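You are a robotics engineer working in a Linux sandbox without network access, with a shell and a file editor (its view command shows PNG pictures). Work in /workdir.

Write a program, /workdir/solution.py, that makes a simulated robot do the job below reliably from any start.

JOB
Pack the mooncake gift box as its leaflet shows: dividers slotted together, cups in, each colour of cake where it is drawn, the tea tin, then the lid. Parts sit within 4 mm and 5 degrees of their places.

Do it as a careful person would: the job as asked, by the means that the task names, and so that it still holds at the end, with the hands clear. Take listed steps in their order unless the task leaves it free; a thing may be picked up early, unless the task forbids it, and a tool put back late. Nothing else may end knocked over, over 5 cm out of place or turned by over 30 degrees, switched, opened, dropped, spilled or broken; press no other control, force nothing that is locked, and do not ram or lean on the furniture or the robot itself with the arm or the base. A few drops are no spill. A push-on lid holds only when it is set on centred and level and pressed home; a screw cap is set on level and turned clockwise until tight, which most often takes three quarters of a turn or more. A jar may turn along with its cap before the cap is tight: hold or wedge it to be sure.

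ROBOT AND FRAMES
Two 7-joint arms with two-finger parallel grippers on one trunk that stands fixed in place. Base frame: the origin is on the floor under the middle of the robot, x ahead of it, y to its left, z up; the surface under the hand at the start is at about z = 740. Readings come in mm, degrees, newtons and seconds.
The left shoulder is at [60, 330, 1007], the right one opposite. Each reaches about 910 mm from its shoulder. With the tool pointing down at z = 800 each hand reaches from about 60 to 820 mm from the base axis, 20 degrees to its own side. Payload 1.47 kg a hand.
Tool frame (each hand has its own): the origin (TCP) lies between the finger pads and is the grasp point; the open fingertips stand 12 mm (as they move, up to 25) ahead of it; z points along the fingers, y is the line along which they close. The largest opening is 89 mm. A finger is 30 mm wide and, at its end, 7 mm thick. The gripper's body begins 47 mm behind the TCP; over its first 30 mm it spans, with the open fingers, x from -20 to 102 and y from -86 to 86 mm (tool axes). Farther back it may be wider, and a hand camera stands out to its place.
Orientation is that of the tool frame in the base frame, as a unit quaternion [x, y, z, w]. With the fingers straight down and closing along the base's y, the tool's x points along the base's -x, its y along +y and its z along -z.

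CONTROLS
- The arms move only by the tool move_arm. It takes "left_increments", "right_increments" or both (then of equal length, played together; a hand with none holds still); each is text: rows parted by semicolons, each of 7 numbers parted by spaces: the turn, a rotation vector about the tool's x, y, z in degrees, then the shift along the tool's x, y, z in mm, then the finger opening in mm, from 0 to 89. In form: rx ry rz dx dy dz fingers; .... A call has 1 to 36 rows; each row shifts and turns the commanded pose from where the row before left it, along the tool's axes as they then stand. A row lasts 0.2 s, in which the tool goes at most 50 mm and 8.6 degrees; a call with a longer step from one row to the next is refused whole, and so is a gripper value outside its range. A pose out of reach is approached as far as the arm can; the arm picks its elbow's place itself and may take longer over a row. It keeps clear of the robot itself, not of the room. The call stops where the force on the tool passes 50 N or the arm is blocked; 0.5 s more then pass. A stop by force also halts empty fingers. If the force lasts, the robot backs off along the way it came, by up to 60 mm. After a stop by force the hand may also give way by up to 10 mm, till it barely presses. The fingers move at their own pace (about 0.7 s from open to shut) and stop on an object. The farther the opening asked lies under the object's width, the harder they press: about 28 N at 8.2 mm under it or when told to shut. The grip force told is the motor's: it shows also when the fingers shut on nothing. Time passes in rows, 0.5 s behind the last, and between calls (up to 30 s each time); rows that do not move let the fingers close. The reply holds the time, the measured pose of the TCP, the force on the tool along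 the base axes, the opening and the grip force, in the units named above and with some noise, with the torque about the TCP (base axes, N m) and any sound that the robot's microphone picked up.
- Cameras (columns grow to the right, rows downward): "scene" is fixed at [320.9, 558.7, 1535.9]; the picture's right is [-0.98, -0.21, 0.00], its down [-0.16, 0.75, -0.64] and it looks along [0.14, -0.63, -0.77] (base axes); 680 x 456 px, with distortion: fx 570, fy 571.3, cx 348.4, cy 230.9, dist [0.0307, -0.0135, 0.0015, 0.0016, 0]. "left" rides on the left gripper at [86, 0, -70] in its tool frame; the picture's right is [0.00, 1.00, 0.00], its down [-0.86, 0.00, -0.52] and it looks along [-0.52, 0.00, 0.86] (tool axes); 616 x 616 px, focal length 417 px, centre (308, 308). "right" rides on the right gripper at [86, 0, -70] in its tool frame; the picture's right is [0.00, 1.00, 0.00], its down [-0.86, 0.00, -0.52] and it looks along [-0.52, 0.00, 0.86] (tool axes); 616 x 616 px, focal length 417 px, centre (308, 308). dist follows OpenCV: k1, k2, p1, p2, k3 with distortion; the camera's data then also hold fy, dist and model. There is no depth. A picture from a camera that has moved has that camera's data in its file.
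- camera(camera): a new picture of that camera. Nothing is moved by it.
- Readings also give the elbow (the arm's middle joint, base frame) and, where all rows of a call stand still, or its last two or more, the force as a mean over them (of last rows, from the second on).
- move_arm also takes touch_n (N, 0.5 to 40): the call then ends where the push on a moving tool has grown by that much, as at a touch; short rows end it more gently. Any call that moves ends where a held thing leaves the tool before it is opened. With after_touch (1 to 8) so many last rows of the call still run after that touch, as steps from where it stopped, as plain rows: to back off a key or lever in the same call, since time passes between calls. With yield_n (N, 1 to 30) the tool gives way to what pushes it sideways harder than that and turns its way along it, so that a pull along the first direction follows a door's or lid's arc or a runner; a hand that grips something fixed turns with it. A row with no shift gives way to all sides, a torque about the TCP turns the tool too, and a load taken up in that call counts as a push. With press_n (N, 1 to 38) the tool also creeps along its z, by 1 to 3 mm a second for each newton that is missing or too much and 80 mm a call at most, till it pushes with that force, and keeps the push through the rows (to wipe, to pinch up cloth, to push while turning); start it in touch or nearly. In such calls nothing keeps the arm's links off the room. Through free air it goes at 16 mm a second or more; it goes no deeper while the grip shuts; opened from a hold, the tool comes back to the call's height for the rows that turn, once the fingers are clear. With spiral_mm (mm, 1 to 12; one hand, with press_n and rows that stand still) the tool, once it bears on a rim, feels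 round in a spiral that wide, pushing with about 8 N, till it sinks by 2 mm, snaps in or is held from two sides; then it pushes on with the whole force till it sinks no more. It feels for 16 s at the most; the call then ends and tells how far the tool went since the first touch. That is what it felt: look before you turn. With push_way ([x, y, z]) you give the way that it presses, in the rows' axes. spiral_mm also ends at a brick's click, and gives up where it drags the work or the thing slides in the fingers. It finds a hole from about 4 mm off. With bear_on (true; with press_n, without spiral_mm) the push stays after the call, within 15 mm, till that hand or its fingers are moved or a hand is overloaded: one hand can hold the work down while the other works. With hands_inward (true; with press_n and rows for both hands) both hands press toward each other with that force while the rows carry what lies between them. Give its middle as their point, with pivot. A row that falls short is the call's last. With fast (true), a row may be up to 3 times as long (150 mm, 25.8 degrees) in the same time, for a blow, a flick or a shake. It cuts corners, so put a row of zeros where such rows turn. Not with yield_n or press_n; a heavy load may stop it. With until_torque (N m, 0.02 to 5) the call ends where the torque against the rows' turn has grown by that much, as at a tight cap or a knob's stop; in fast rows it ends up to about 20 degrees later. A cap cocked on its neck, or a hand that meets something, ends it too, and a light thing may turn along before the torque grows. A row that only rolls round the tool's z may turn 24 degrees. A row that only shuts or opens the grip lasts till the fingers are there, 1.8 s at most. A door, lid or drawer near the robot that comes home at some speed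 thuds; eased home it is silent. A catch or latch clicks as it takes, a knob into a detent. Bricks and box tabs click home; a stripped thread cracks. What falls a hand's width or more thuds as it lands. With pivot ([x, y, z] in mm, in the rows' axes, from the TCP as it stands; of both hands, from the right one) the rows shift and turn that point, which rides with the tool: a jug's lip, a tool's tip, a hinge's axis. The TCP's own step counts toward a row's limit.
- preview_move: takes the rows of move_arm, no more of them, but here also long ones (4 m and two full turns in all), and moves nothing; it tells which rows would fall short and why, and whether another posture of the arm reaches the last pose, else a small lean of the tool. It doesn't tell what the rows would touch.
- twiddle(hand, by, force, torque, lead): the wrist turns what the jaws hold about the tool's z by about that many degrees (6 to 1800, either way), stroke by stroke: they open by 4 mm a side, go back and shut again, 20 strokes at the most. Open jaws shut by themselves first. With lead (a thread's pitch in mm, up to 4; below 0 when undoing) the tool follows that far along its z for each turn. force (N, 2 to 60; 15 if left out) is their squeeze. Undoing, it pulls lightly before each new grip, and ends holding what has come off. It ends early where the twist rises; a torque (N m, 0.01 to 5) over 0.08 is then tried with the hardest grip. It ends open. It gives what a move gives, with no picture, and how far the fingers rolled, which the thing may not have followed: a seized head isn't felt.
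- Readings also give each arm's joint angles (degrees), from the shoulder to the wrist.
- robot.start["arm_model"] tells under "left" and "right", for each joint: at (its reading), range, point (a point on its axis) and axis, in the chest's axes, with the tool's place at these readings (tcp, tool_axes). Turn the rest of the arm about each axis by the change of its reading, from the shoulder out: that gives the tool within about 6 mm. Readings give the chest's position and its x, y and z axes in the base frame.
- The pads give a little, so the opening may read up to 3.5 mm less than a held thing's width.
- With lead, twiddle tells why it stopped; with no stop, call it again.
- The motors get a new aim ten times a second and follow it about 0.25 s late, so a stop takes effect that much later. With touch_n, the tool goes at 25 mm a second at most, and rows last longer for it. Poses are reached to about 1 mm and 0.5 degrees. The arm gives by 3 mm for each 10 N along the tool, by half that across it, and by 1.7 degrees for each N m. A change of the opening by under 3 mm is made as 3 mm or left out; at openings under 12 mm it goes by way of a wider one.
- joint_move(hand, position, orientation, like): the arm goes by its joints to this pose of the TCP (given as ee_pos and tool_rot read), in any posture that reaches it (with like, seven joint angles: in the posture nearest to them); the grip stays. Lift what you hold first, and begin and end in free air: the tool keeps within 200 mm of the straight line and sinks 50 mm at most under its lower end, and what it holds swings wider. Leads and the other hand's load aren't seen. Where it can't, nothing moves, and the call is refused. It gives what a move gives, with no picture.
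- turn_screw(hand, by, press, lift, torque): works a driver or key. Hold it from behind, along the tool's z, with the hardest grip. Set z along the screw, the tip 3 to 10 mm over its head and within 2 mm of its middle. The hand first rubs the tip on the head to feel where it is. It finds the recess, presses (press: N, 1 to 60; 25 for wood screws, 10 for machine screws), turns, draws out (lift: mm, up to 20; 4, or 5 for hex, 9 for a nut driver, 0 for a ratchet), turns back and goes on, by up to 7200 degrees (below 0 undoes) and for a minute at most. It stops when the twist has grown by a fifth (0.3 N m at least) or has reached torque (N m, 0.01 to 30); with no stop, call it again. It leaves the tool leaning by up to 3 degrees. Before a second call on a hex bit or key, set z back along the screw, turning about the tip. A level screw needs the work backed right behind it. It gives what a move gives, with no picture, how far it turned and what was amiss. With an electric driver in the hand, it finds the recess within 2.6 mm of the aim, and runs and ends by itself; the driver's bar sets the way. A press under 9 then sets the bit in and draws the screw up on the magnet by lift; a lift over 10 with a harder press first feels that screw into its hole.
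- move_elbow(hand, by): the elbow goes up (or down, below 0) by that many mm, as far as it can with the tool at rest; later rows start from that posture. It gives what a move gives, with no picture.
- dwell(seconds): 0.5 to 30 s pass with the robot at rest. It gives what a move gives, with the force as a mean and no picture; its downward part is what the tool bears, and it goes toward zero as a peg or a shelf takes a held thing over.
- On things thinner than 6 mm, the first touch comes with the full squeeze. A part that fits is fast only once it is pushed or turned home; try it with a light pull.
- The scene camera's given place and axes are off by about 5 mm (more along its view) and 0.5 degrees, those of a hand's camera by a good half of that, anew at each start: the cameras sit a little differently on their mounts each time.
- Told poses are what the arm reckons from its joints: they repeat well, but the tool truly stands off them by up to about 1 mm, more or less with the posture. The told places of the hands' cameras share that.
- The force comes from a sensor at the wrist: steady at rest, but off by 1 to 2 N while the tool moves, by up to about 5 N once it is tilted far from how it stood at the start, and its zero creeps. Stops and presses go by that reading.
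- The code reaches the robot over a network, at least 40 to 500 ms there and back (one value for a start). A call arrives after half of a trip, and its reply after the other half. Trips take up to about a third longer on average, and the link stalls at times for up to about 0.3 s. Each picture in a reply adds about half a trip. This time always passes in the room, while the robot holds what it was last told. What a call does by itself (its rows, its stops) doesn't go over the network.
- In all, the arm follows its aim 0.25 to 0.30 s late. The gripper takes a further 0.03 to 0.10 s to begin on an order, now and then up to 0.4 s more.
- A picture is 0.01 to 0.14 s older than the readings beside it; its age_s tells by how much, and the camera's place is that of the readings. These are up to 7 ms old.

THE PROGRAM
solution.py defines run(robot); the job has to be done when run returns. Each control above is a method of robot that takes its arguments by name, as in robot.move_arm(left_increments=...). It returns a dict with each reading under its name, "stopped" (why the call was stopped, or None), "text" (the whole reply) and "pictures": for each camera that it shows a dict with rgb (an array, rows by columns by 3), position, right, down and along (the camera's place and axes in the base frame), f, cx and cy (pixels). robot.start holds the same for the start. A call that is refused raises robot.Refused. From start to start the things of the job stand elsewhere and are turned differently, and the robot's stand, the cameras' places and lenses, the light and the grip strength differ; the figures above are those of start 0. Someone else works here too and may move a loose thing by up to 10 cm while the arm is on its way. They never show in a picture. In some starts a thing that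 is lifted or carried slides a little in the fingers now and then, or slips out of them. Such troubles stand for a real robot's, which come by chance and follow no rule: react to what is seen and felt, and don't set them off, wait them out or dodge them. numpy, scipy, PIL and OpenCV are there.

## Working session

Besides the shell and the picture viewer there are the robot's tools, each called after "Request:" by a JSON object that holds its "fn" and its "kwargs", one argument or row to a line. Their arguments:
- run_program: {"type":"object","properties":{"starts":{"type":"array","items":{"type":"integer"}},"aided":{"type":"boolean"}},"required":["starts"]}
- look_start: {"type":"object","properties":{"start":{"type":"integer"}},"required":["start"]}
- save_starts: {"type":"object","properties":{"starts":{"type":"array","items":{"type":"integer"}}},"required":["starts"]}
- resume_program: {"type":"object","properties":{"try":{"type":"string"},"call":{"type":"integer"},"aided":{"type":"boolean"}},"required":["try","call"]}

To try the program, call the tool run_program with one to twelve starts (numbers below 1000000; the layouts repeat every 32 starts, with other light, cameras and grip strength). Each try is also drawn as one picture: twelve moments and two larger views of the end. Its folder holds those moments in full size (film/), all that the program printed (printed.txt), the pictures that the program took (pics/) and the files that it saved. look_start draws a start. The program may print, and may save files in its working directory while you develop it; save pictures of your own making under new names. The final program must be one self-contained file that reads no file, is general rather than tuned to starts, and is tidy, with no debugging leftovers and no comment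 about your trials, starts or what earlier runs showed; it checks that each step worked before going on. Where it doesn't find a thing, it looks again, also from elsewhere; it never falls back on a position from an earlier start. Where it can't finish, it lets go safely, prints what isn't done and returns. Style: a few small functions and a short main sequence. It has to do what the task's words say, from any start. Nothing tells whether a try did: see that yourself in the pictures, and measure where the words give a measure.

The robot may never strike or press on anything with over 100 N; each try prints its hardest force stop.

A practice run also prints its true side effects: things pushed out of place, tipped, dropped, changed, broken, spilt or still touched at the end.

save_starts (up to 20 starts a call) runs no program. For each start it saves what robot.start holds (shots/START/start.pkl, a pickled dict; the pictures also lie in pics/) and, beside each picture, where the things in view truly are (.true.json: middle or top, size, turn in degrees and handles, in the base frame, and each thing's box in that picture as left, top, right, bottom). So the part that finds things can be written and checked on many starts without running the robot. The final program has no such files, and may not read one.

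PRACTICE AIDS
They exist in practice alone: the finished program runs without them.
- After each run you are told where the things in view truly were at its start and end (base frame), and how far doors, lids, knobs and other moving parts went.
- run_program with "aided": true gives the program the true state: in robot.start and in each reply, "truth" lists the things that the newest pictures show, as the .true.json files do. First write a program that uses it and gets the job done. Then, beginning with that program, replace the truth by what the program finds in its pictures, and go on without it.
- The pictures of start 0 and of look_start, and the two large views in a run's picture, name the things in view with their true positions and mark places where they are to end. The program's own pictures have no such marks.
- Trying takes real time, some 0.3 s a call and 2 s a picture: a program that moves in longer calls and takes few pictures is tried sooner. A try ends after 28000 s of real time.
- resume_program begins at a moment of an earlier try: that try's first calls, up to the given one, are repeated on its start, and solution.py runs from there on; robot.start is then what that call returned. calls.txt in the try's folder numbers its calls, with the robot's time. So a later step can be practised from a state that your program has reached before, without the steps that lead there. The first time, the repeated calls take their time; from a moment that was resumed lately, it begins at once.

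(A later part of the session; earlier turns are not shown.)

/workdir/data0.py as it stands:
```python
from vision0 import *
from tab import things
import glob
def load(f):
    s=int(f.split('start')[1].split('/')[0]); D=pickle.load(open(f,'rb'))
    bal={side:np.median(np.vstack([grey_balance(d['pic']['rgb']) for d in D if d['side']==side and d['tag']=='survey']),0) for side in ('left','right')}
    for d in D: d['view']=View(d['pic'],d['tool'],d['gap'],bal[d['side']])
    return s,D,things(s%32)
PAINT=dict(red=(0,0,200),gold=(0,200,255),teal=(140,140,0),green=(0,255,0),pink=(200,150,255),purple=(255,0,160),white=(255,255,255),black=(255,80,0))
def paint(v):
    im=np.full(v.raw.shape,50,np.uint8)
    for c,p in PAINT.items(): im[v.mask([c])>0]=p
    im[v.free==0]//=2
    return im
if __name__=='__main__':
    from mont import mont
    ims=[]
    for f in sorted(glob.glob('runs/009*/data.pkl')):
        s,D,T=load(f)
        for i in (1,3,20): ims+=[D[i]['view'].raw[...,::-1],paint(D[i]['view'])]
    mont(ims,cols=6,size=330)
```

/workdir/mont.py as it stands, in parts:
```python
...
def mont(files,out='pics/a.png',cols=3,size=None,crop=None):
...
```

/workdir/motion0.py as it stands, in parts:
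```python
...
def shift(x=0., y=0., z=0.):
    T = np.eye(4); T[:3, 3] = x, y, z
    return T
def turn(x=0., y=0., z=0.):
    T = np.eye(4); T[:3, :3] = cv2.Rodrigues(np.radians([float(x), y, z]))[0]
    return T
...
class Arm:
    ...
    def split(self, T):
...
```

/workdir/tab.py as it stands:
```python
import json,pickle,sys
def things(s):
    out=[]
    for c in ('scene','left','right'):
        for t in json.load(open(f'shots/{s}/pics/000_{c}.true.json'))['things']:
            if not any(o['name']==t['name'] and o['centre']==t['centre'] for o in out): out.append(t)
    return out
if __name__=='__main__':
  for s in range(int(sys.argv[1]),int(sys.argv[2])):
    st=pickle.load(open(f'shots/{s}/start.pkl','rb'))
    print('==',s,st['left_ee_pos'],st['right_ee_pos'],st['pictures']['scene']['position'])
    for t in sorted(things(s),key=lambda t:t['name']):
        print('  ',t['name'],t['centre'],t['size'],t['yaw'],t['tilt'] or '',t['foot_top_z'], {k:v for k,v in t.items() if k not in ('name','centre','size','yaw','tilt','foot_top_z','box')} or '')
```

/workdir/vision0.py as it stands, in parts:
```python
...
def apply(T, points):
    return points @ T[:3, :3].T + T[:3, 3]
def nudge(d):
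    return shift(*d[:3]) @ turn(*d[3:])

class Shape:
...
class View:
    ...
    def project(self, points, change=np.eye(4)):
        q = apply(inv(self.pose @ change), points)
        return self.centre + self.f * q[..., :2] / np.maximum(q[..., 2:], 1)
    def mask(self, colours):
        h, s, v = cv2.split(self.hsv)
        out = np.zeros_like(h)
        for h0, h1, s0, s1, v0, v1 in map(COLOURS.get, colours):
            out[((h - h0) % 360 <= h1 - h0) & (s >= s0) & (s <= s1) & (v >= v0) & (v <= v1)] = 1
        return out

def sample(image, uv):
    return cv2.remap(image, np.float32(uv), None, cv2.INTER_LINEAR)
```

```bash
cd /workdir && cat solution.py | tail -120 && ls runs && ls runs/009_start4 && cat shots/0/pics/*scene*.true.json | head -100
```

```text
import numpy as np, cv2, pickle
from scipy.spatial.transform import Rotation
np.set_printoptions(suppress=True,precision=2,linewidth=200)

def shift(x=0., y=0., z=0.):
    T = np.eye(4); T[:3, 3] = x, y, z
    return T
def turn(x=0., y=0., z=0.):
    T = np.eye(4); T[:3, :3] = cv2.Rodrigues(np.radians([float(x), y, z]))[0]
    return T
def angles(T):
    return Rotation.from_matrix(T[:3, :3]).as_rotvec(degrees=True)
inv = np.linalg.inv
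DOWN = turn(y=180)

class Arm:
    def __init__(self, robot, side):
        self.robot, self.side = robot, side
        self.shoulder = np.add(robot.start['chest position'], robot.start['arm_model'][side]['point'][0])
        self.gap = 89
        self.read(robot.start); self.aim = self.pose
    def read(self, reply):
        self.reply = reply
        self.pose = shift(*reply[self.side + '_ee_pos'])
        self.pose[:3, :3] = Rotation.from_quat(reply[self.side + '_tool_rot']).as_matrix()
    def split(self, T):
        up = -T[:3, 2]
        axis = np.array([-up[1], up[0], 0])
        tilt = axis * np.degrees(np.arccos(np.clip(up[2], -1, 1))) / max(np.linalg.norm(axis), 1e-9)
        wrist = T[:3, 3] + 247 * up - self.shoulder
        bearing = np.degrees(np.arctan2(wrist[1], wrist[0]))
        roll = (angles(turn(*-tilt) @ T @ DOWN)[2] - bearing) % 360
        flat = wrist - (wrist @ up) * up
        stretch = np.hypot(np.linalg.norm(flat) - 76, wrist @ up)
        return np.array([*T[:3, 3], *tilt[:2], roll + bearing]), roll, stretch
    def move(self, *poses, gap=None, step=45, **options):
        self.gap = self.gap if gap is None else gap
        rows, last = [], self.aim
        for T in poses:
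            a, b = self.split(last)[0], self.split(T)[0]
            n = int(max(np.linalg.norm((b - a)[:3]) / step, np.linalg.norm((b - a)[3:]) / 8)) + 1
            for q in np.linspace(a, b, n + 1)[1:]:
                T = shift(*q[:3]) @ turn(*q[3:5]) @ turn(z=q[5]) @ DOWN
                d, last = inv(last) @ T, T
                rows.append(' '.join('%.3f' % v for v in (*angles(d), *d[:3, 3], self.gap)))
        for i in range(0, len(rows), 36):
            self.read(self.robot.move_arm(**{self.side + '_increments': ';'.join(rows[i:i + 36])}, **options))
            if self.reply['stopped']: break
        miss = inv(last) @ self.pose
        ok = not self.reply['stopped'] and np.linalg.norm(miss[:3, 3]) < 3
        self.aim = last @ shift(*0.3 * miss[:3, 3]) @ turn(*0.3 * angles(miss)) if ok else self.pose
        print(self.side, self.reply['t'], self.split(last)[0].round(), np.round(self.split(last)[1:]), miss[:3,3], self.reply[self.side+'_joint angles'], self.reply['stopped'] or '', '' if ok else self.reply['text'][-400:])
        return ok
    def home(self):
        s = 1 if self.side == 'left' else -1
        T = shift(400, 400 * s, 1080) @ turn(z=-90 * s) @ DOWN
        self.read(self.robot.joint_move(hand=self.side, position=list(T[:3, 3]), orientation=list(Rotation.from_matrix(T[:3, :3]).as_quat()), like=[0, -10, 0, 110, 0, 80, 90]))
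        self.aim = self.pose; self.rest=T
        print(self.side,'home',self.reply['t'],self.reply[self.side+'_joint angles'],self.pose[:3,3])
DATA=[]
def look(a,tag):
    r=a.robot.camera(camera=a.side); DATA.append(dict(tag=tag,side=a.side,pic=r['pictures'][a.side],tool=a.pose,gap=a.gap,truth=r['truth'])); return r['truth']
def best(arms,c,L):
    out=[]
    for a in arms:
        for yaw in range(0,360,30):
            for lean in (0,15,30,-15,-30):
                T=shift(*c)@turn(z=yaw)@turn(y=lean)@DOWN@shift(*-np.array(L))
                q,roll,st=a.split(T)
                if 25<roll<335 and st<630: out.append((abs(lean)*10+abs(q[5]-a.split(a.aim)[0][5])+(300 if a.side=='left' else 0),len(out),a,T))
    return min(out)[2:]
def run(robot):
    L,R=Arm(robot,'left'),Arm(robot,'right')
    for a in (L,R): a.home()
    things=[]
    for a,s,ys in ((L,1,(430,200)),(R,-1,(250,480))):
        for y in ys:
            a.move(shift(580,s*y,1090)@turn(z=-90*s)@DOWN); things+=look(a,'survey')
        a.move(a.rest)
    things=list({(t['name'],*t['centre']):t for t in things}.values())
    b=[t for t in things if t['name']=='mooncake box'][0]; B=shift(*b['centre'][:2],800)@turn(z=b['yaw']+90)
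    print([t for t in things if 'leaflet' in t['name'] or 'board' in t['name']],b)
    for a,yaws in ((L,(270,180,90)),(R,(90,180,270))):
        for yaw in yaws:
            a.move(B@turn(z=yaw)@shift(0,0,0)@turn(y=0)@DOWN@shift(30,0,-170)); look(a,'box')
        if a is L:
            for t in things:
                if 'lid' in t['name'] or 'long' in t['name']:
                    a.move(shift(*t['centre'])@turn(z=t['yaw']+180)@DOWN@shift(30,0,-190)); look(a,t['name'])
            a.move(a.rest)
    last=R
    for t in sorted(things,key=lambda t:t['centre'][1]):
        if t['name'] in ('cake cup','mooncake','tea tin'):
            a,T=best((L,R),t['centre'],(48,0,120))
            if a is not last: last.move(last.rest); last=a
            a.move(T); look(a,(t['name'],t['centre'],0))
            a,T=best((a,),t['centre'],(0,0,75)); a.move(T); look(a,(t['name'],t['centre'],1))
    pickle.dump(DATA,open('data.pkl','wb'))
002_start1
004_start0
005_start0
006_start0
007_start0
008_start0
009_start11
009_start13
009_start23
009_start4
009_start5
009_start6
calls.txt
data.pkl
film
film.png
pics
printed.txt
solution.py
{"time_s": 0.0, "things": [{"name": "long divider", "centre": [491.0, 171.0, 770.0], "size": [214.0, 3.0, 36.0], "yaw": -90.0, "tilt": 0, "foot_top_z": [752.0, 788.0], "box": [276, 279, 316, 416]}, {"name": "short divider", "centre": [401.0, 170.0, 770.0], "size": [144.0, 3.0, 36.0], "yaw": -90.0, "tilt": 0, "foot_top_z": [752.0, 788.0], "box": [346, 306, 367, 405]}, {"name": "short divider", "centre": [446.0, 170.0, 770.0], "size": [144.0, 3.0, 36.0], "yaw": -90.0, "tilt": 0, "foot_top_z": [752.0, 788.0], "box": [315, 301, 339, 399]}, {"name": "cake cup", "centre": [658.0, -20.0, 761.0], "size": [57.0, 57.0, 18.0], "yaw": -88.0, "tilt": 0, "foot_top_z": [752.0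, 770.0], "box": [216, 216, 255, 249]}, {"name": "mooncake", "centre": [468.0, -248.0, 767.0], "size": [46.0, 46.0, 31.0], "yaw": 80.0, "tilt": 0, "foot_top_z": [752.0, 783.0], "box": [354, 145, 371, 168]}, {"name": "cake cup", "centre": [685.0, -125.0, 761.0], "size": [57.0, 57.0, 18.0], "yaw": 90.0, "tilt": 0, "foot_top_z": [752.0, 770.0], "box": [221, 173, 259, 204]}, {"name": "mooncake", "centre": [365.0, -252.0, 765.0], "size": [46.0, 46.0, 31.0], "yaw": -161.0, "tilt": 34, "foot_top_z": [736.0, 793.0], "box": [404, 152, 431, 179]}, {"name": "cake cup", "centre": [656.0, -214.0, 761.0], "size": [57.0, 57.0, 18.0], "yaw": 37.0, "tilt": 0, "foot_top_z": [752.0, 770.0], "box": [252, 144, 287, 173]}, {"name": "mooncake", "centre": [560.0, -333.0, 767.0], "size": [46.0, 46.0, 31.0], "yaw": -158.0, "tilt": 0, "foot_top_z": [752.0, 783.0], "box": [319, 112, 341, 137]}, {"name": "cake cup", "centre": [388.0, -363.0, 761.0], "size": [57.0, 57.0, 18.0], "yaw": 70.0, "tilt": 0, "foot_top_z": [752.0, 770.0], "box": [410, 115, 431, 142]}, {"name": "mooncake", "centre": [389.0, -466.0, 762.0], "size": [46.0, 46.0, 31.0], "yaw": 56.0, "tilt": 21, "foot_top_z": [736.0, 788.0], "box": [417, 88, 431, 108]}, {"name": "cake cup", "centre": [588.0, -430.0, 761.0], "size": [57.0, 57.0, 18.0], "yaw": 180.0, "tilt": 0, "foot_top_z": [752.0, 770.0], "box": [312, 85, 341, 109]}, {"name": "mooncake", "centre": [548.0, -244.0, 767.0], "size": [46.0, 46.0, 31.0], "yaw": -33.0, "tilt": 0, "foot_top_z": [752.0, 783.0], "box": [314, 141, 338, 163]}, {"name": "tea tin", "centre": [709.0, -413.0, 772.0], "size": [54.0, 54.0, 41.0], "yaw": 94.0, "tilt": 0, "foot_top_z": [752.0, 793.0], "box": [258, 76, 284, 105]}, {"name": "mooncake box lid", "centre": [616.0, 157.0, 774.0], "size": [231.0, 161.0, 44.0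], "yaw": -90.0, "tilt": 0, "foot_top_z": [752.0, 796.0], "box": [142, 253, 294, 405]}, {"name": "mooncake box", "centre": [488.0, -79.0, 776.0], "size": [222.0, 152.0, 48.0], "yaw": -90.0, "tilt": 0, "foot_top_z": [752.0, 800.0], "box": [277, 159, 389, 283]}]}
```

View /workdir/start0/pics/000_scene.png

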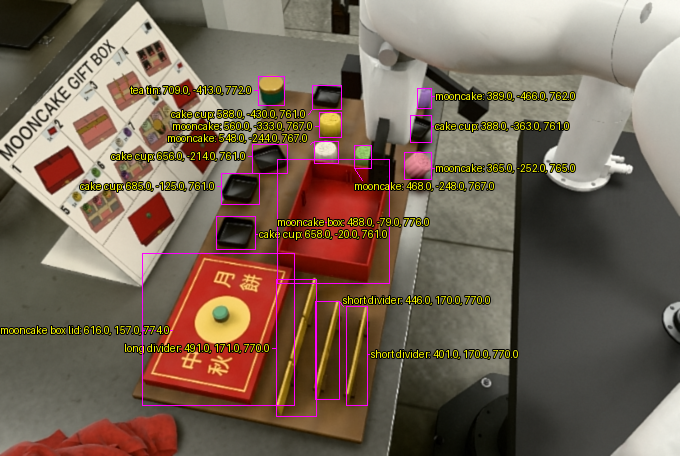

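```bash
cd /workdir && cat mont.py && python3 - <<'E'
from data0 import *
from mont import mont
s,D,T=load('runs/009_start4/data.pkl')
for i,d in enumerate(D): print(i,d['tag'],d['side'],d['tool'][:3,3])
mont([d['view'].raw[...,::-1] for d in D[:12]],cols=4,size=480)
E
```

```text
import cv2,numpy as np,sys,glob
def mont(files,out='pics/a.png',cols=3,size=None,crop=None):
    ims=[]
    for f in files:
        im=cv2.imread(f) if isinstance(f,str) else f
        if crop: im=im[crop[1]:crop[3],crop[0]:crop[2]]
        if size: im=cv2.resize(im,(size,int(size*im.shape[0]/im.shape[1])),interpolation=cv2.INTER_AREA if size<im.shape[1] else cv2.INTER_CUBIC)
        im=im.copy()
        if isinstance(f,str): cv2.putText(im,f.split('/')[-1][:-4],(4,14),0,.5,(255,255,0),1)
        ims.append(im)
    H=max(i.shape[0] for i in ims); W=max(i.shape[1] for i in ims)
    ims=[cv2.copyMakeBorder(i,0,H-i.shape[0],0,W-i.shape[1],0) for i in ims]
    while len(ims)%cols: ims.append(np.zeros_like(ims[0]))
    cv2.imwrite(out,np.vstack([np.hstack(ims[i:i+cols]) for i in range(0,len(ims),cols)]))
if __name__=='__main__':
    d=sys.argv[1]; cols=int(sys.argv[2]); size=int(sys.argv[3])
    fs=[sorted(glob.glob(f'{d}/pics/{int(n):03d}_*.png'))[0] for n in sys.argv[4:]] or sorted(glob.glob(f'{d}/pics/*.png'))[3:]
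    mont(fs,cols=cols,size=size)
0 survey left [ 579.3  430.2 1090.8]
1 survey left [ 579.8  200.5 1089. ]
2 survey right [ 580.1 -250.5 1090.6]
3 survey right [ 581.  -479.1 1089.3]
4 box left [588.6  36.9 968.6]
5 box left [620.8  10.2 969.4]
6 box left [593.7 -22.8 969.6]
7 long divider left [584.  226.3 959.8]
8 mooncake box lid left [709.4 220.9 964.7]
9 box right [594.2 -23.4 970.4]
10 box right [620.8   9.  970.4]
11 box right [589.3  36.7 969.6]
12 ('mooncake', [580.0, -353.0, 767.0], 0) right [ 579.9 -399.8  888.8]
13 ('mooncake', [580.0, -353.0, 767.0], 1) right [ 579.5 -353.7  842.5]
14 ('mooncake', [759.0, -331.0, 767.0], 0) right [ 735.2 -372.7  886.5]
15 ('mooncake', [759.0, -331.0, 767.0], 1) right [ 758.8 -331.9  841.4]
16 ('tea tin', [479.0, -326.0, 767.0], 0) right [ 455.2 -366.7  886.8]
17 ('tea tin', [479.0, -326.0, 767.0], 1) right [ 479.9 -324.8  841.2]
18 ('mooncake', [679.0, -323.0, 767.0], 0) right [ 654.  -365.4  886.4]
19 ('mooncake', [679.0, -323.0, 767.0], 1) right [ 677.9 -323.1  841.1]
20 ('cake cup', [836.0, -296.0, 761.0], 0) right [ 768.9 -334.8  864.2]
21 ('cake cup', [836.0, -296.0, 761.0], 1) right [ 816.5 -296.3  833.2]
22 ('cake cup', [756.0, -207.0, 761.0], 0) right [ 708.  -207.4  880.7]
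23 ('cake cup', [756.0, -207.0, 761.0], 1) right [ 737.  -207.   833.5]
24 ('mooncake', [556.0, -183.0, 767.0], 0) right [ 508.1 -183.4  886.4]
25 ('mooncake', [556.0, -183.0, 767.0], 1) right [ 556.8 -182.6  842.4]
26 ('cake cup', [762.0, -104.0, 761.0], 0) right [ 713.9 -103.9  881.3]
27 ('cake cup', [762.0, -104.0, 761.0], 1) right [ 742.6 -102.7  834.6]
28 ('mooncake', [465.0, -37.0, 762.0], 0) right [416.2 -37.1 881.6]
29 ('mooncake', [465.0, -37.0, 762.0], 1) right [464.5 -37.4 836.9]
30 ('cake cup', [766.0, -24.0, 761.0], 0) right [688.5 -23.5 864.9]
31 ('cake cup', [766.0, -24.0, 761.0], 1) right [746.1 -24.2 833.6]
32 ('cake cup', [716.0, 64.0, 761.0], 0) right [638.7  63.7 864.8]
33 ('cake cup', [716.0, 64.0, 761.0], 1) right [696.9  64.3 833.9]
```

View /workdir/pics/a.png

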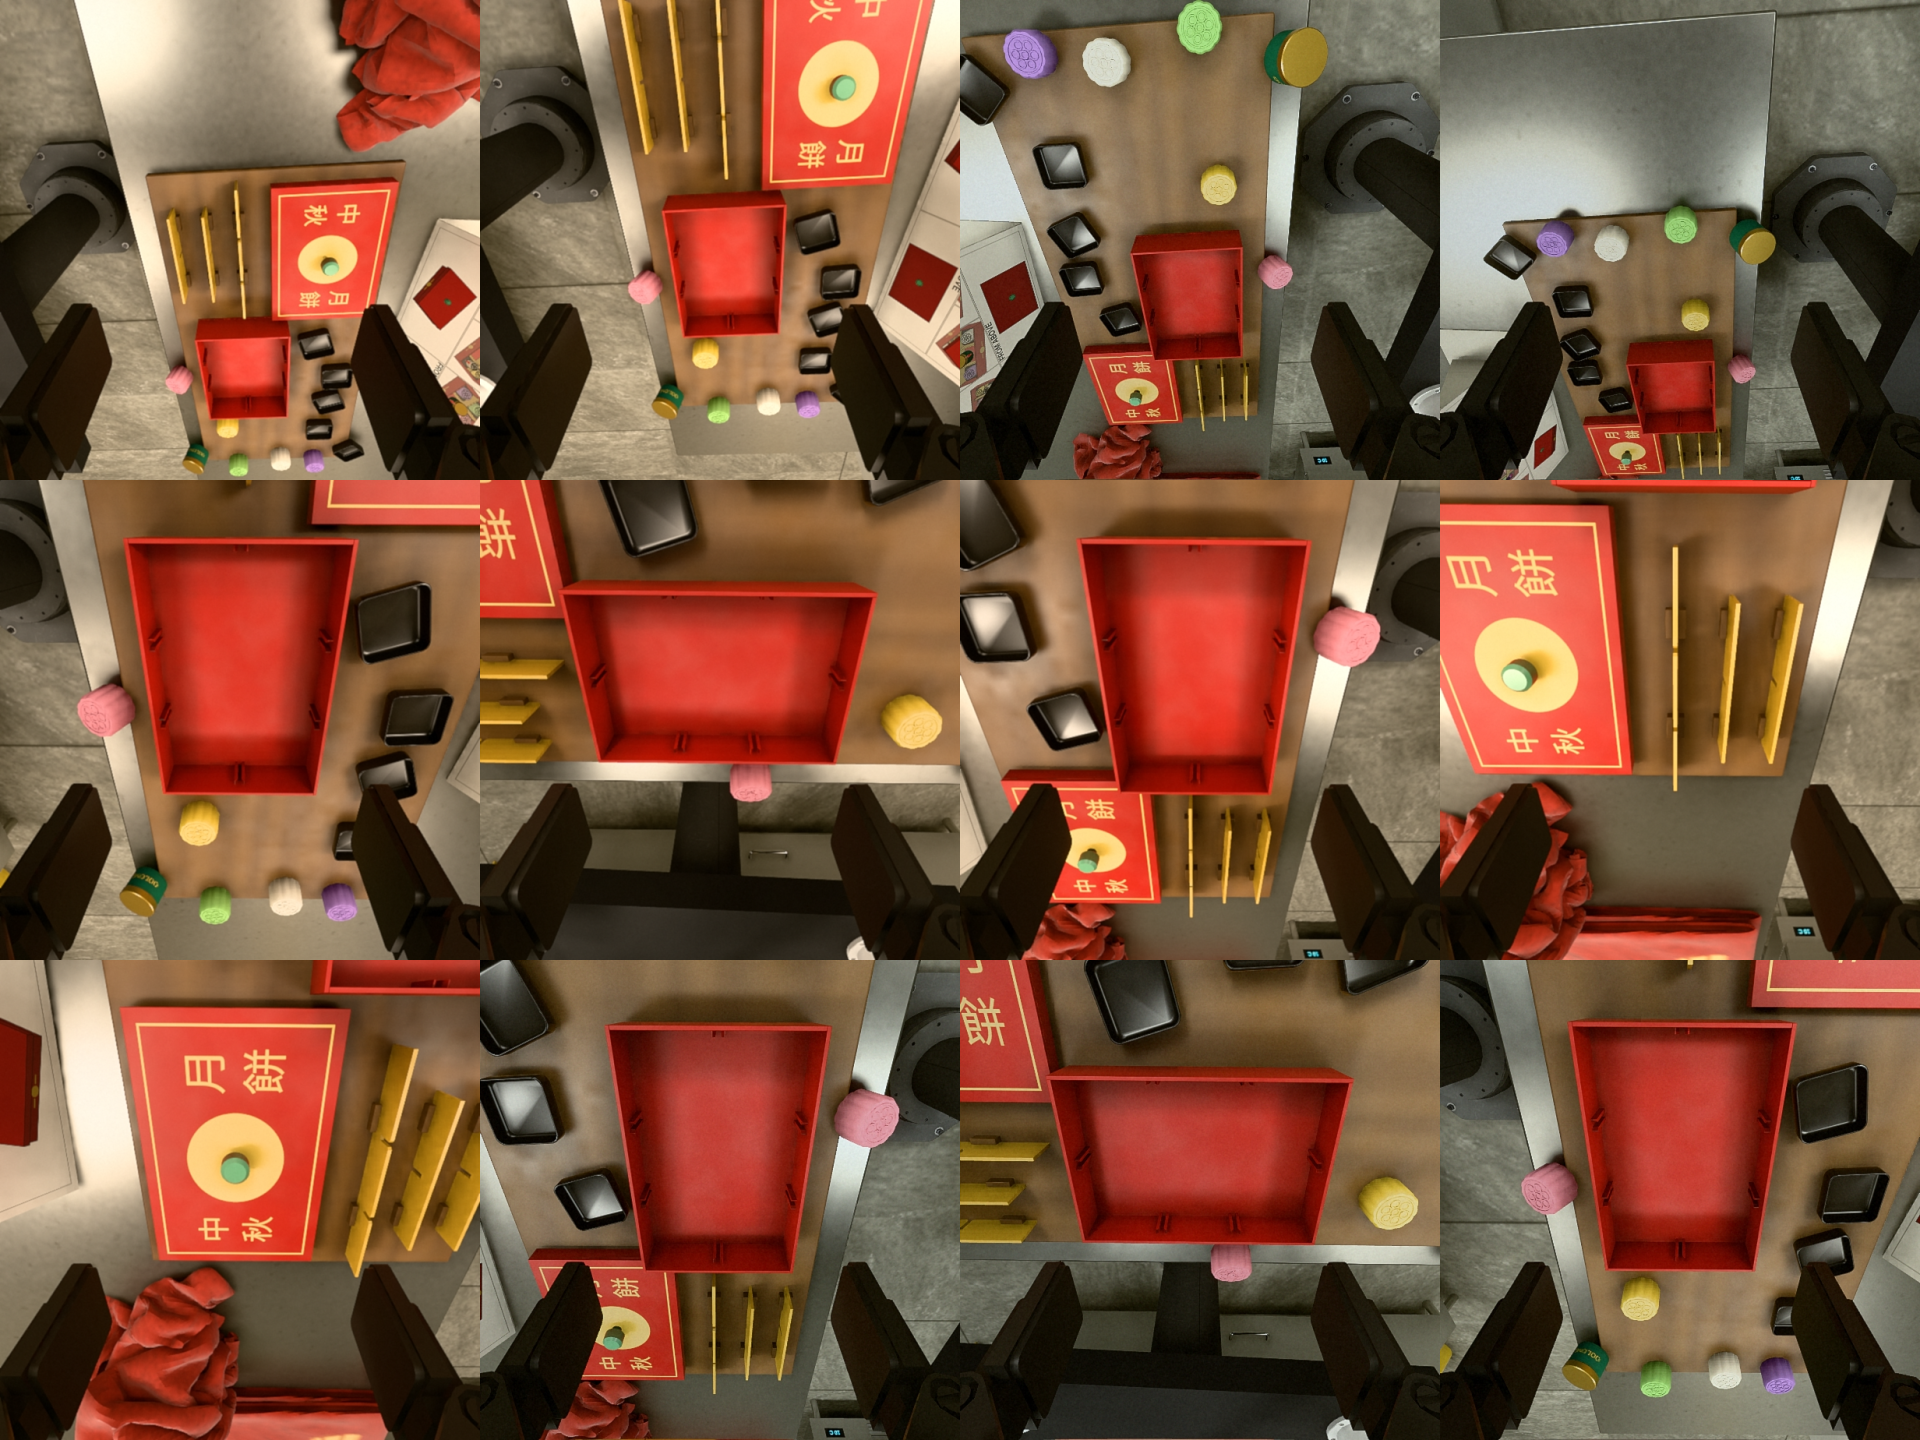

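```bash
cd /workdir && cat > vision1.py <<'E'
from vision0 import *
from data0 import load, paint
from mont import mont
import glob, time

class Thing(Shape):
    def __init__(self, name, colours, size, corner=0., rings=((-1, 0), (1, 0))):
        Shape.__init__(self, size, corner, rings)
        self.name, self.colours, self.pose = name, colours, None
def mk(name, colour=None):
    if name=='mooncake box': return Thing(name,['red'],(152,222,48))
    if name=='mooncake box lid': return Thing(name,['red'],(161,231,19))
    if name=='long divider': return Thing(name,['gold'],(214,3,36))
    if name=='short divider': return Thing(name,['gold'],(144,3,36))
    if name=='cake cup': return Thing(name,['black'],(57,57,18),9,((-1,2),(1,0)))
    if name=='tea tin': return Thing(name,['gold','teal'],(54,54,41),27,((-1,1),(.5,0),(1,0)))
    if name=='mooncake': return Thing(name,[colour],(46,46,31),23,((-1,1),(.6,1),(1,3)))

def outline(thing, pose, view):
    uv = view.project(apply(pose, thing.points))
    a = cv2.convexHull(np.float32(uv), returnPoints=False)[:, 0]
    b = np.roll(a, -1)
    length = np.linalg.norm(uv[b] - uv[a], axis=1) + 1e-6
    count = np.ceil(np.minimum(length, 900) ** .6 / 2).astype(int)
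    side = np.repeat(np.arange(len(a)), count)
    part = np.concatenate([(np.arange(n) + .5) / n for n in count])[:, None]
    normals = (uv[b] - uv[a])[:, ::-1] * [1, -1] / length[:, None]
    return thing.points[a[side]] * (1 - part) + thing.points[b[side]] * part, normals[side]

def edges(thing, pose, view, reach):
    points, normals = outline(thing, pose, view)
    uv = view.project(apply(pose, points))
    seen = sample(view.free, uv[None])[0] > .5
    if not seen.any(): return points[seen], normals[seen], uv[seen], np.zeros(0)
    points, normals, uv = points[seen], normals[seen], uv[seen]
    r = int(reach) + 5
    t = np.arange(-r, r + 1.)
    line = uv[:, None] + t[:, None] * normals[:, None]
    slope = np.linalg.norm(np.gradient(sample(view.tone, line), axis=1), axis=2)
    step = ndimage.correlate1d(sample(view.cached(thing.colours), line), np.array([1, 1, 1, .5, 0, -.5, -1, -1, -1]) / 3.5, axis=1)
    worth = np.sqrt(slope) * (np.maximum(step, 0) + .2) * np.exp(-.5 * (t / (reach + 1)) ** 2) * sample(view.free, line)
    peak = (slope >= np.roll(slope, 1, 1)) & (slope > np.roll(slope, -1, 1)) & (abs(t) < r - 2)
    k, i = (worth * peak).argmax(1).clip(1, 2 * r - 1), np.arange(len(uv))
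    a, b, c = slope[i, k - 1], slope[i, k], slope[i, k + 1]
    offset = t[k] + np.clip((a - c) / np.minimum(2 * (a + c - 2 * b), -1e-6), -.5, .5)
    trust = np.minimum(b / .6, 1) * np.clip(step[i, k] * 1.5 + .3, 0, 1) * peak[i, k]
    return points, normals, uv + offset[:, None] * normals, trust

def cached(self, colours):
    c = self.__dict__.setdefault('_m', {})
    if tuple(colours) not in c: c[tuple(colours)] = self.mask(colours)
    return c[tuple(colours)]
View.cached = cached

def fit(thing, pose, views, spread, mount=0., reaches=(10, 10, 6, 4, 2, 1.2, 1)):
    spread = np.r_[spread, np.array([3, 3, 3, .3, .3, .3]) * mount, .5] + 1e-4
    free = np.flatnonzero(spread > 1e-3)
    x = np.zeros(13)
    moved = lambda x: shift(*pose[:3, 3]) @ nudge(x[:6]) @ shift(*-pose[:3, 3]) @ pose
    base = [v.pose for v in views]
    for reach in reaches:
        for v, p in zip(views, base): v.pose = p @ nudge(x[6:12])
        px = [v.f / np.linalg.norm(v.pose[:3, 3] - pose[:3, 3]) for v in views]
        found = [edges(thing, moved(x), v, max(reach * s, 2)) for v, s in zip(views, px)]
        for v, p in zip(views, base): v.pose = p
        def misses(x):
            T, C = moved(x), nudge(x[6:12])
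            return np.concatenate([((v.project(apply(T, p), C) - uv) * n).sum(1) + x[12] for v, (p, n, uv, _) in zip(views, found)])
        trust = np.concatenate([f[3] for f in found])
        scale = np.concatenate([np.full(len(f[3]), max(reach * s / 2, 1)) for f, s in zip(found, px)])
        r = misses(x)
        J = np.array([misses(x + .01 * np.eye(13)[i]) - r for i in free]) / .01
        d = np.zeros(len(free))
        for _ in range(4):
            w = trust / (1 + ((r + d @ J) / scale) ** 2) ** 2 / scale ** 2 / 4
            d = -np.linalg.solve(J * w @ J.T + np.diag(spread[free] ** -2), J * w @ r + x[free] / spread[free] ** 2)
        x[free] += d
    r = misses(x)
    good = trust * np.exp(-.5 * (r / (1.2*scale)) ** 2)
    scores = [g.sum() / max(len(g), 12) for g in np.split(good, np.cumsum([len(f[3]) for f in found])[:-1])]
    return moved(x), scores, x, r[good > .3].std() if (good>.3).any() else 9

def draw(view, items, crop=None, size=400):
    im = np.ascontiguousarray(view.raw[..., ::-1]); im = cv2.resize(im, None, fx=2, fy=2, interpolation=cv2.INTER_CUBIC)
    for thing, pose in items:
        p, n = outline(thing, pose, view)
        for u in view.project(apply(pose, p)): cv2.circle(im, tuple(np.int32(np.clip(u * 2 + .5,-1e4,1e4).round())), 1, (255, 255, 0), -1)
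    if crop:
        c = view.project(items[0][1][:3, 3]) * 2; s = int(2 * crop * view.f / np.linalg.norm(view.pose[:3, 3] - items[0][1][:3, 3]))
        im = cv2.getRectSubPix(im, (s, s), tuple(map(float, c)))
    return cv2.resize(im, (size, size), interpolation=cv2.INTER_AREA)
def yaw(T): return np.degrees(np.arctan2(T[1,0],T[0,0]))
def tilt(T): return np.degrees(np.arccos(np.clip(T[2,2],-1,1)))
if __name__=='__main__':
    ims=[]
    for f in sorted(glob.glob('runs/009*/data.pkl')):
        s,D,T=load(f)
        b=[t for t in T if t['name']=='mooncake box'][0]; box=mk(b['name'])
        P=shift(*b['centre'])@turn(z=b['yaw']+90)
        for side in ('left','right'):
            V=[d['view'] for d in D if d['tag']=='box' and d['side']==side]
            t0=time.time()
            Q,sc,x,rms=fit(box,P,V,[10,10,0,0,0,5],1)
            print(s,side,Q[:3,3]-P[:3,3],round(yaw(Q),2),b['yaw']+90,np.round(sc,2),'mount',x[6:],round(rms,2),round(time.time()-t0,2))
            for d in D:
                if d['side']==side: d['view'].pose=d['view'].pose@nudge(x[6:12])
            for v in V:
                q,sc,x,rms=fit(box,Q,[v],[10,10,0,0,0,5]); print('    ',q[:3,3]-Q[:3,3],round(yaw(q)-yaw(Q),2),np.round(sc,2),x[12].round(2),round(rms,2))
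            ims.append(draw(V[1],[(box,Q)],size=616))
    mont(ims[:6],cols=3)
E
python3 vision1.py
```

```text
11 left [-1.4   0.53  0.  ] -5.6 -5.0 [0.84 0.87 0.86] mount [-0.76  0.34  4.83 -0.11 -0.07 -0.05  0.27] 0.25 0.04
     [-0.05 -0.03  0.  ] -0.01 [0.84] 0.2 0.19
     [-0.02  0.2   0.  ] -0.0 [0.86] 0.2 0.19
     [ 0.08 -0.11  0.  ] 0.0 [0.86] 0.24 0.25
11 right [-0.78  0.2   0.  ] -5.31 -5.0 [0.84 0.89 0.95] mount [-1.63 -3.24  3.95  0.22 -0.13 -0.04  0.14] 0.26 0.04
     [0.   0.03 0.  ] 0.04 [0.87] 0.13 0.28
     [ 0.03 -0.04  0.  ] -0.02 [0.89] 0.06 0.33
     [-0.01  0.    0.  ] -0.03 [0.93] 0.13 0.2
13 left [0.29 0.22 0.  ] 3.77 4.0 [0.86 0.81 0.9 ] mount [-0.59  0.61  0.4  -0.01 -0.03 -0.01  0.1 ] 0.4 0.04
     [-0.02 -0.98  0.  ] -0.01 [0.85] 0.01 0.44
     [ 0.29 -0.02  0.  ] 0.03 [0.88] -0.03 0.38
     [-0.08  0.21  0.  ] -0.01 [0.91] 0.12 0.37
13 right [0.37 0.26 0.  ] 3.79 4.0 [0.88 0.7  0.81] mount [-0.96 -1.61  0.69  0.05 -0.03  0.    0.08] 0.34 0.04
     [0.02 0.01 0.  ] 0.01 [0.9] 0.25 0.31
     [0.04 0.05 0.  ] 0.01 [0.7] -0.09 0.25
     [ 0.02 -0.    0.  ] -0.05 [0.82] 0.01 0.36
23 left [ 0.88 -0.27  0.  ] -3.76 -3.0 [0.79 0.68 0.92] mount [-2.67  1.02  0.56 -0.02 -0.1   0.    0.18] 0.53 0.03
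     [-0.06 -0.48  0.  ] -0.01 [0.82] 0.22 0.41
     [0.39 0.05 0.  ] -0.01 [0.76] -0.09 0.37
     [-0.1   0.05  0.  ] 0.05 [0.92] 0.2 0.3
23 right [ 1.06 -0.05  0.  ] -3.53 -3.0 [0.92 0.82 0.94] mount [-1.01 -0.59 -1.26 -0.   -0.09 -0.03 -0.05] 0.17 0.03
     [0.07 1.26 0.  ] 0.03 [0.88] -0.11 0.48
     [ 0.03 -0.03  0.  ] -0.01 [0.84] -0.12 0.17
     [-0.01 -0.03  0.  ] -0.03 [0.93] -0.02 0.16
4 left [ 1.13 -0.68  0.  ] 3.38 4.0 [0.69 0.62 0.8 ] mount [ 2.91 -2.37 -1.    0.11  0.07 -0.03  0.01] 0.55 0.03
     [-0.11 -1.04  0.  ] -0.06 [0.8] -0.14 0.41
     [ 0.31 -0.29  0.  ] -0.05 [0.65] 0.02 0.55
     [-0.11  1.81  0.  ] 0.04 [0.82] 0.08 0.58
4 right [1.   0.01 0.  ] 3.48 4.0 [0.72 0.78 0.65] mount [-0.57 -2.5  -5.83  0.14  0.05  0.04 -0.28] 0.44 0.03
     [-0.24  1.99  0.  ] 0.16 [0.74] -0.2 0.33
     [-0.09  0.24  0.  ] -0.0 [0.8] -0.25 0.29
     [ 0.31 -3.33  0.  ] -0.05 [0.75] -0.16 0.29
5 left [ 0.28 -0.48  0.  ] 4.3 5.0 [0.9  0.85 0.93] mount [-1.81 -0.9  -2.26  0.07 -0.09 -0.02 -0.14] 0.33 0.03
     [ 0.04 -0.02  0.  ] 0.0 [0.9] 0.01 0.18
     [-0.02 -0.03  0.  ] -0.03 [0.88] -0.3 0.35
     [0.03 0.   0.  ] 0.01 [0.93] -0.08 0.16
5 right [ 0.14 -0.34  0.  ] 4.45 5.0 [0.89 0.79 0.9 ] mount [-3.72  1.98 -0.47 -0.04 -0.11  0.03 -0.01] 0.39 0.03
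     [-0.08 -0.04  0.  ] 0.03 [0.9] 0.05 0.28
     [0.13 0.18 0.  ] 0.05 [0.82] -0.19 0.43
     [ 0.05 -0.1   0.  ] -0.05 [0.9] 0.03 0.27
6 left [-0.77 -0.41  0.  ] -5.87 -6.0 [0.72 0.84 0.82] mount [ 1.05 -3.53  2.39  0.16  0.06  0.02  0.21] 0.45 0.03
     [-0.06  0.03  0.  ] -0.04 [0.74] 0.2 0.25
     [ 0.25 -0.02  0.  ] -0.02 [0.84] 0.02 0.36
     [-0.04  0.06  0.  ] 0.03 [0.82] 0.25 0.21
6 right [0.21 0.33 0.  ] -5.55 -6.0 [0.86 0.91 0.84] mount [-0.37  0.02  0.6   0.01  0.02  0.03  0.09] 0.34 0.03
     [-0.12  0.    0.  ] 0.06 [0.86] 0.08 0.19
     [0.14 0.15 0.  ] -0.01 [0.93] 0.01 0.21
     [-0.01 -0.15  0.  ] -0.05 [0.87] 0.09 0.39
```

```bash
cd /workdir && cat > t1.py <<'E'
from vision1 import *
ims=[]
for f in ['runs/009_start4/data.pkl']:
    s,D,T=load(f)
    b=[t for t in T if t['name']=='mooncake box'][0]; box=mk(b['name'])
    P=shift(*b['centre'])@turn(z=b['yaw']+90)
    for side in ('left','right'):
        V=[d['view'] for d in D if d['tag']=='box' and d['side']==side]
        Q,sc,x,rms=fit(box,P,V,[10,10,0,0,0,5],1)
        for v in V:
            v.pose=v.pose@nudge(x[6:12])
            im=np.ascontiguousarray(v.raw[...,::-1])
            p,n,uv,tr=edges(box,Q,v,8)
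            u0=v.project(apply(Q,p))
            for a,b_,t,nn in zip(u0,uv,tr,n):
                cv2.line(im,tuple(np.int32(a)),tuple(np.int32(a+(b_-a)*10)),(255,255,0) if t>.5 else (255,0,255),1); cv2.circle(im,tuple(np.int32(a)),1,(0,255,0),-1)
            ims.append(im)
mont(ims,cols=3)
E
python3 t1.py
```

```text
(no output)
```

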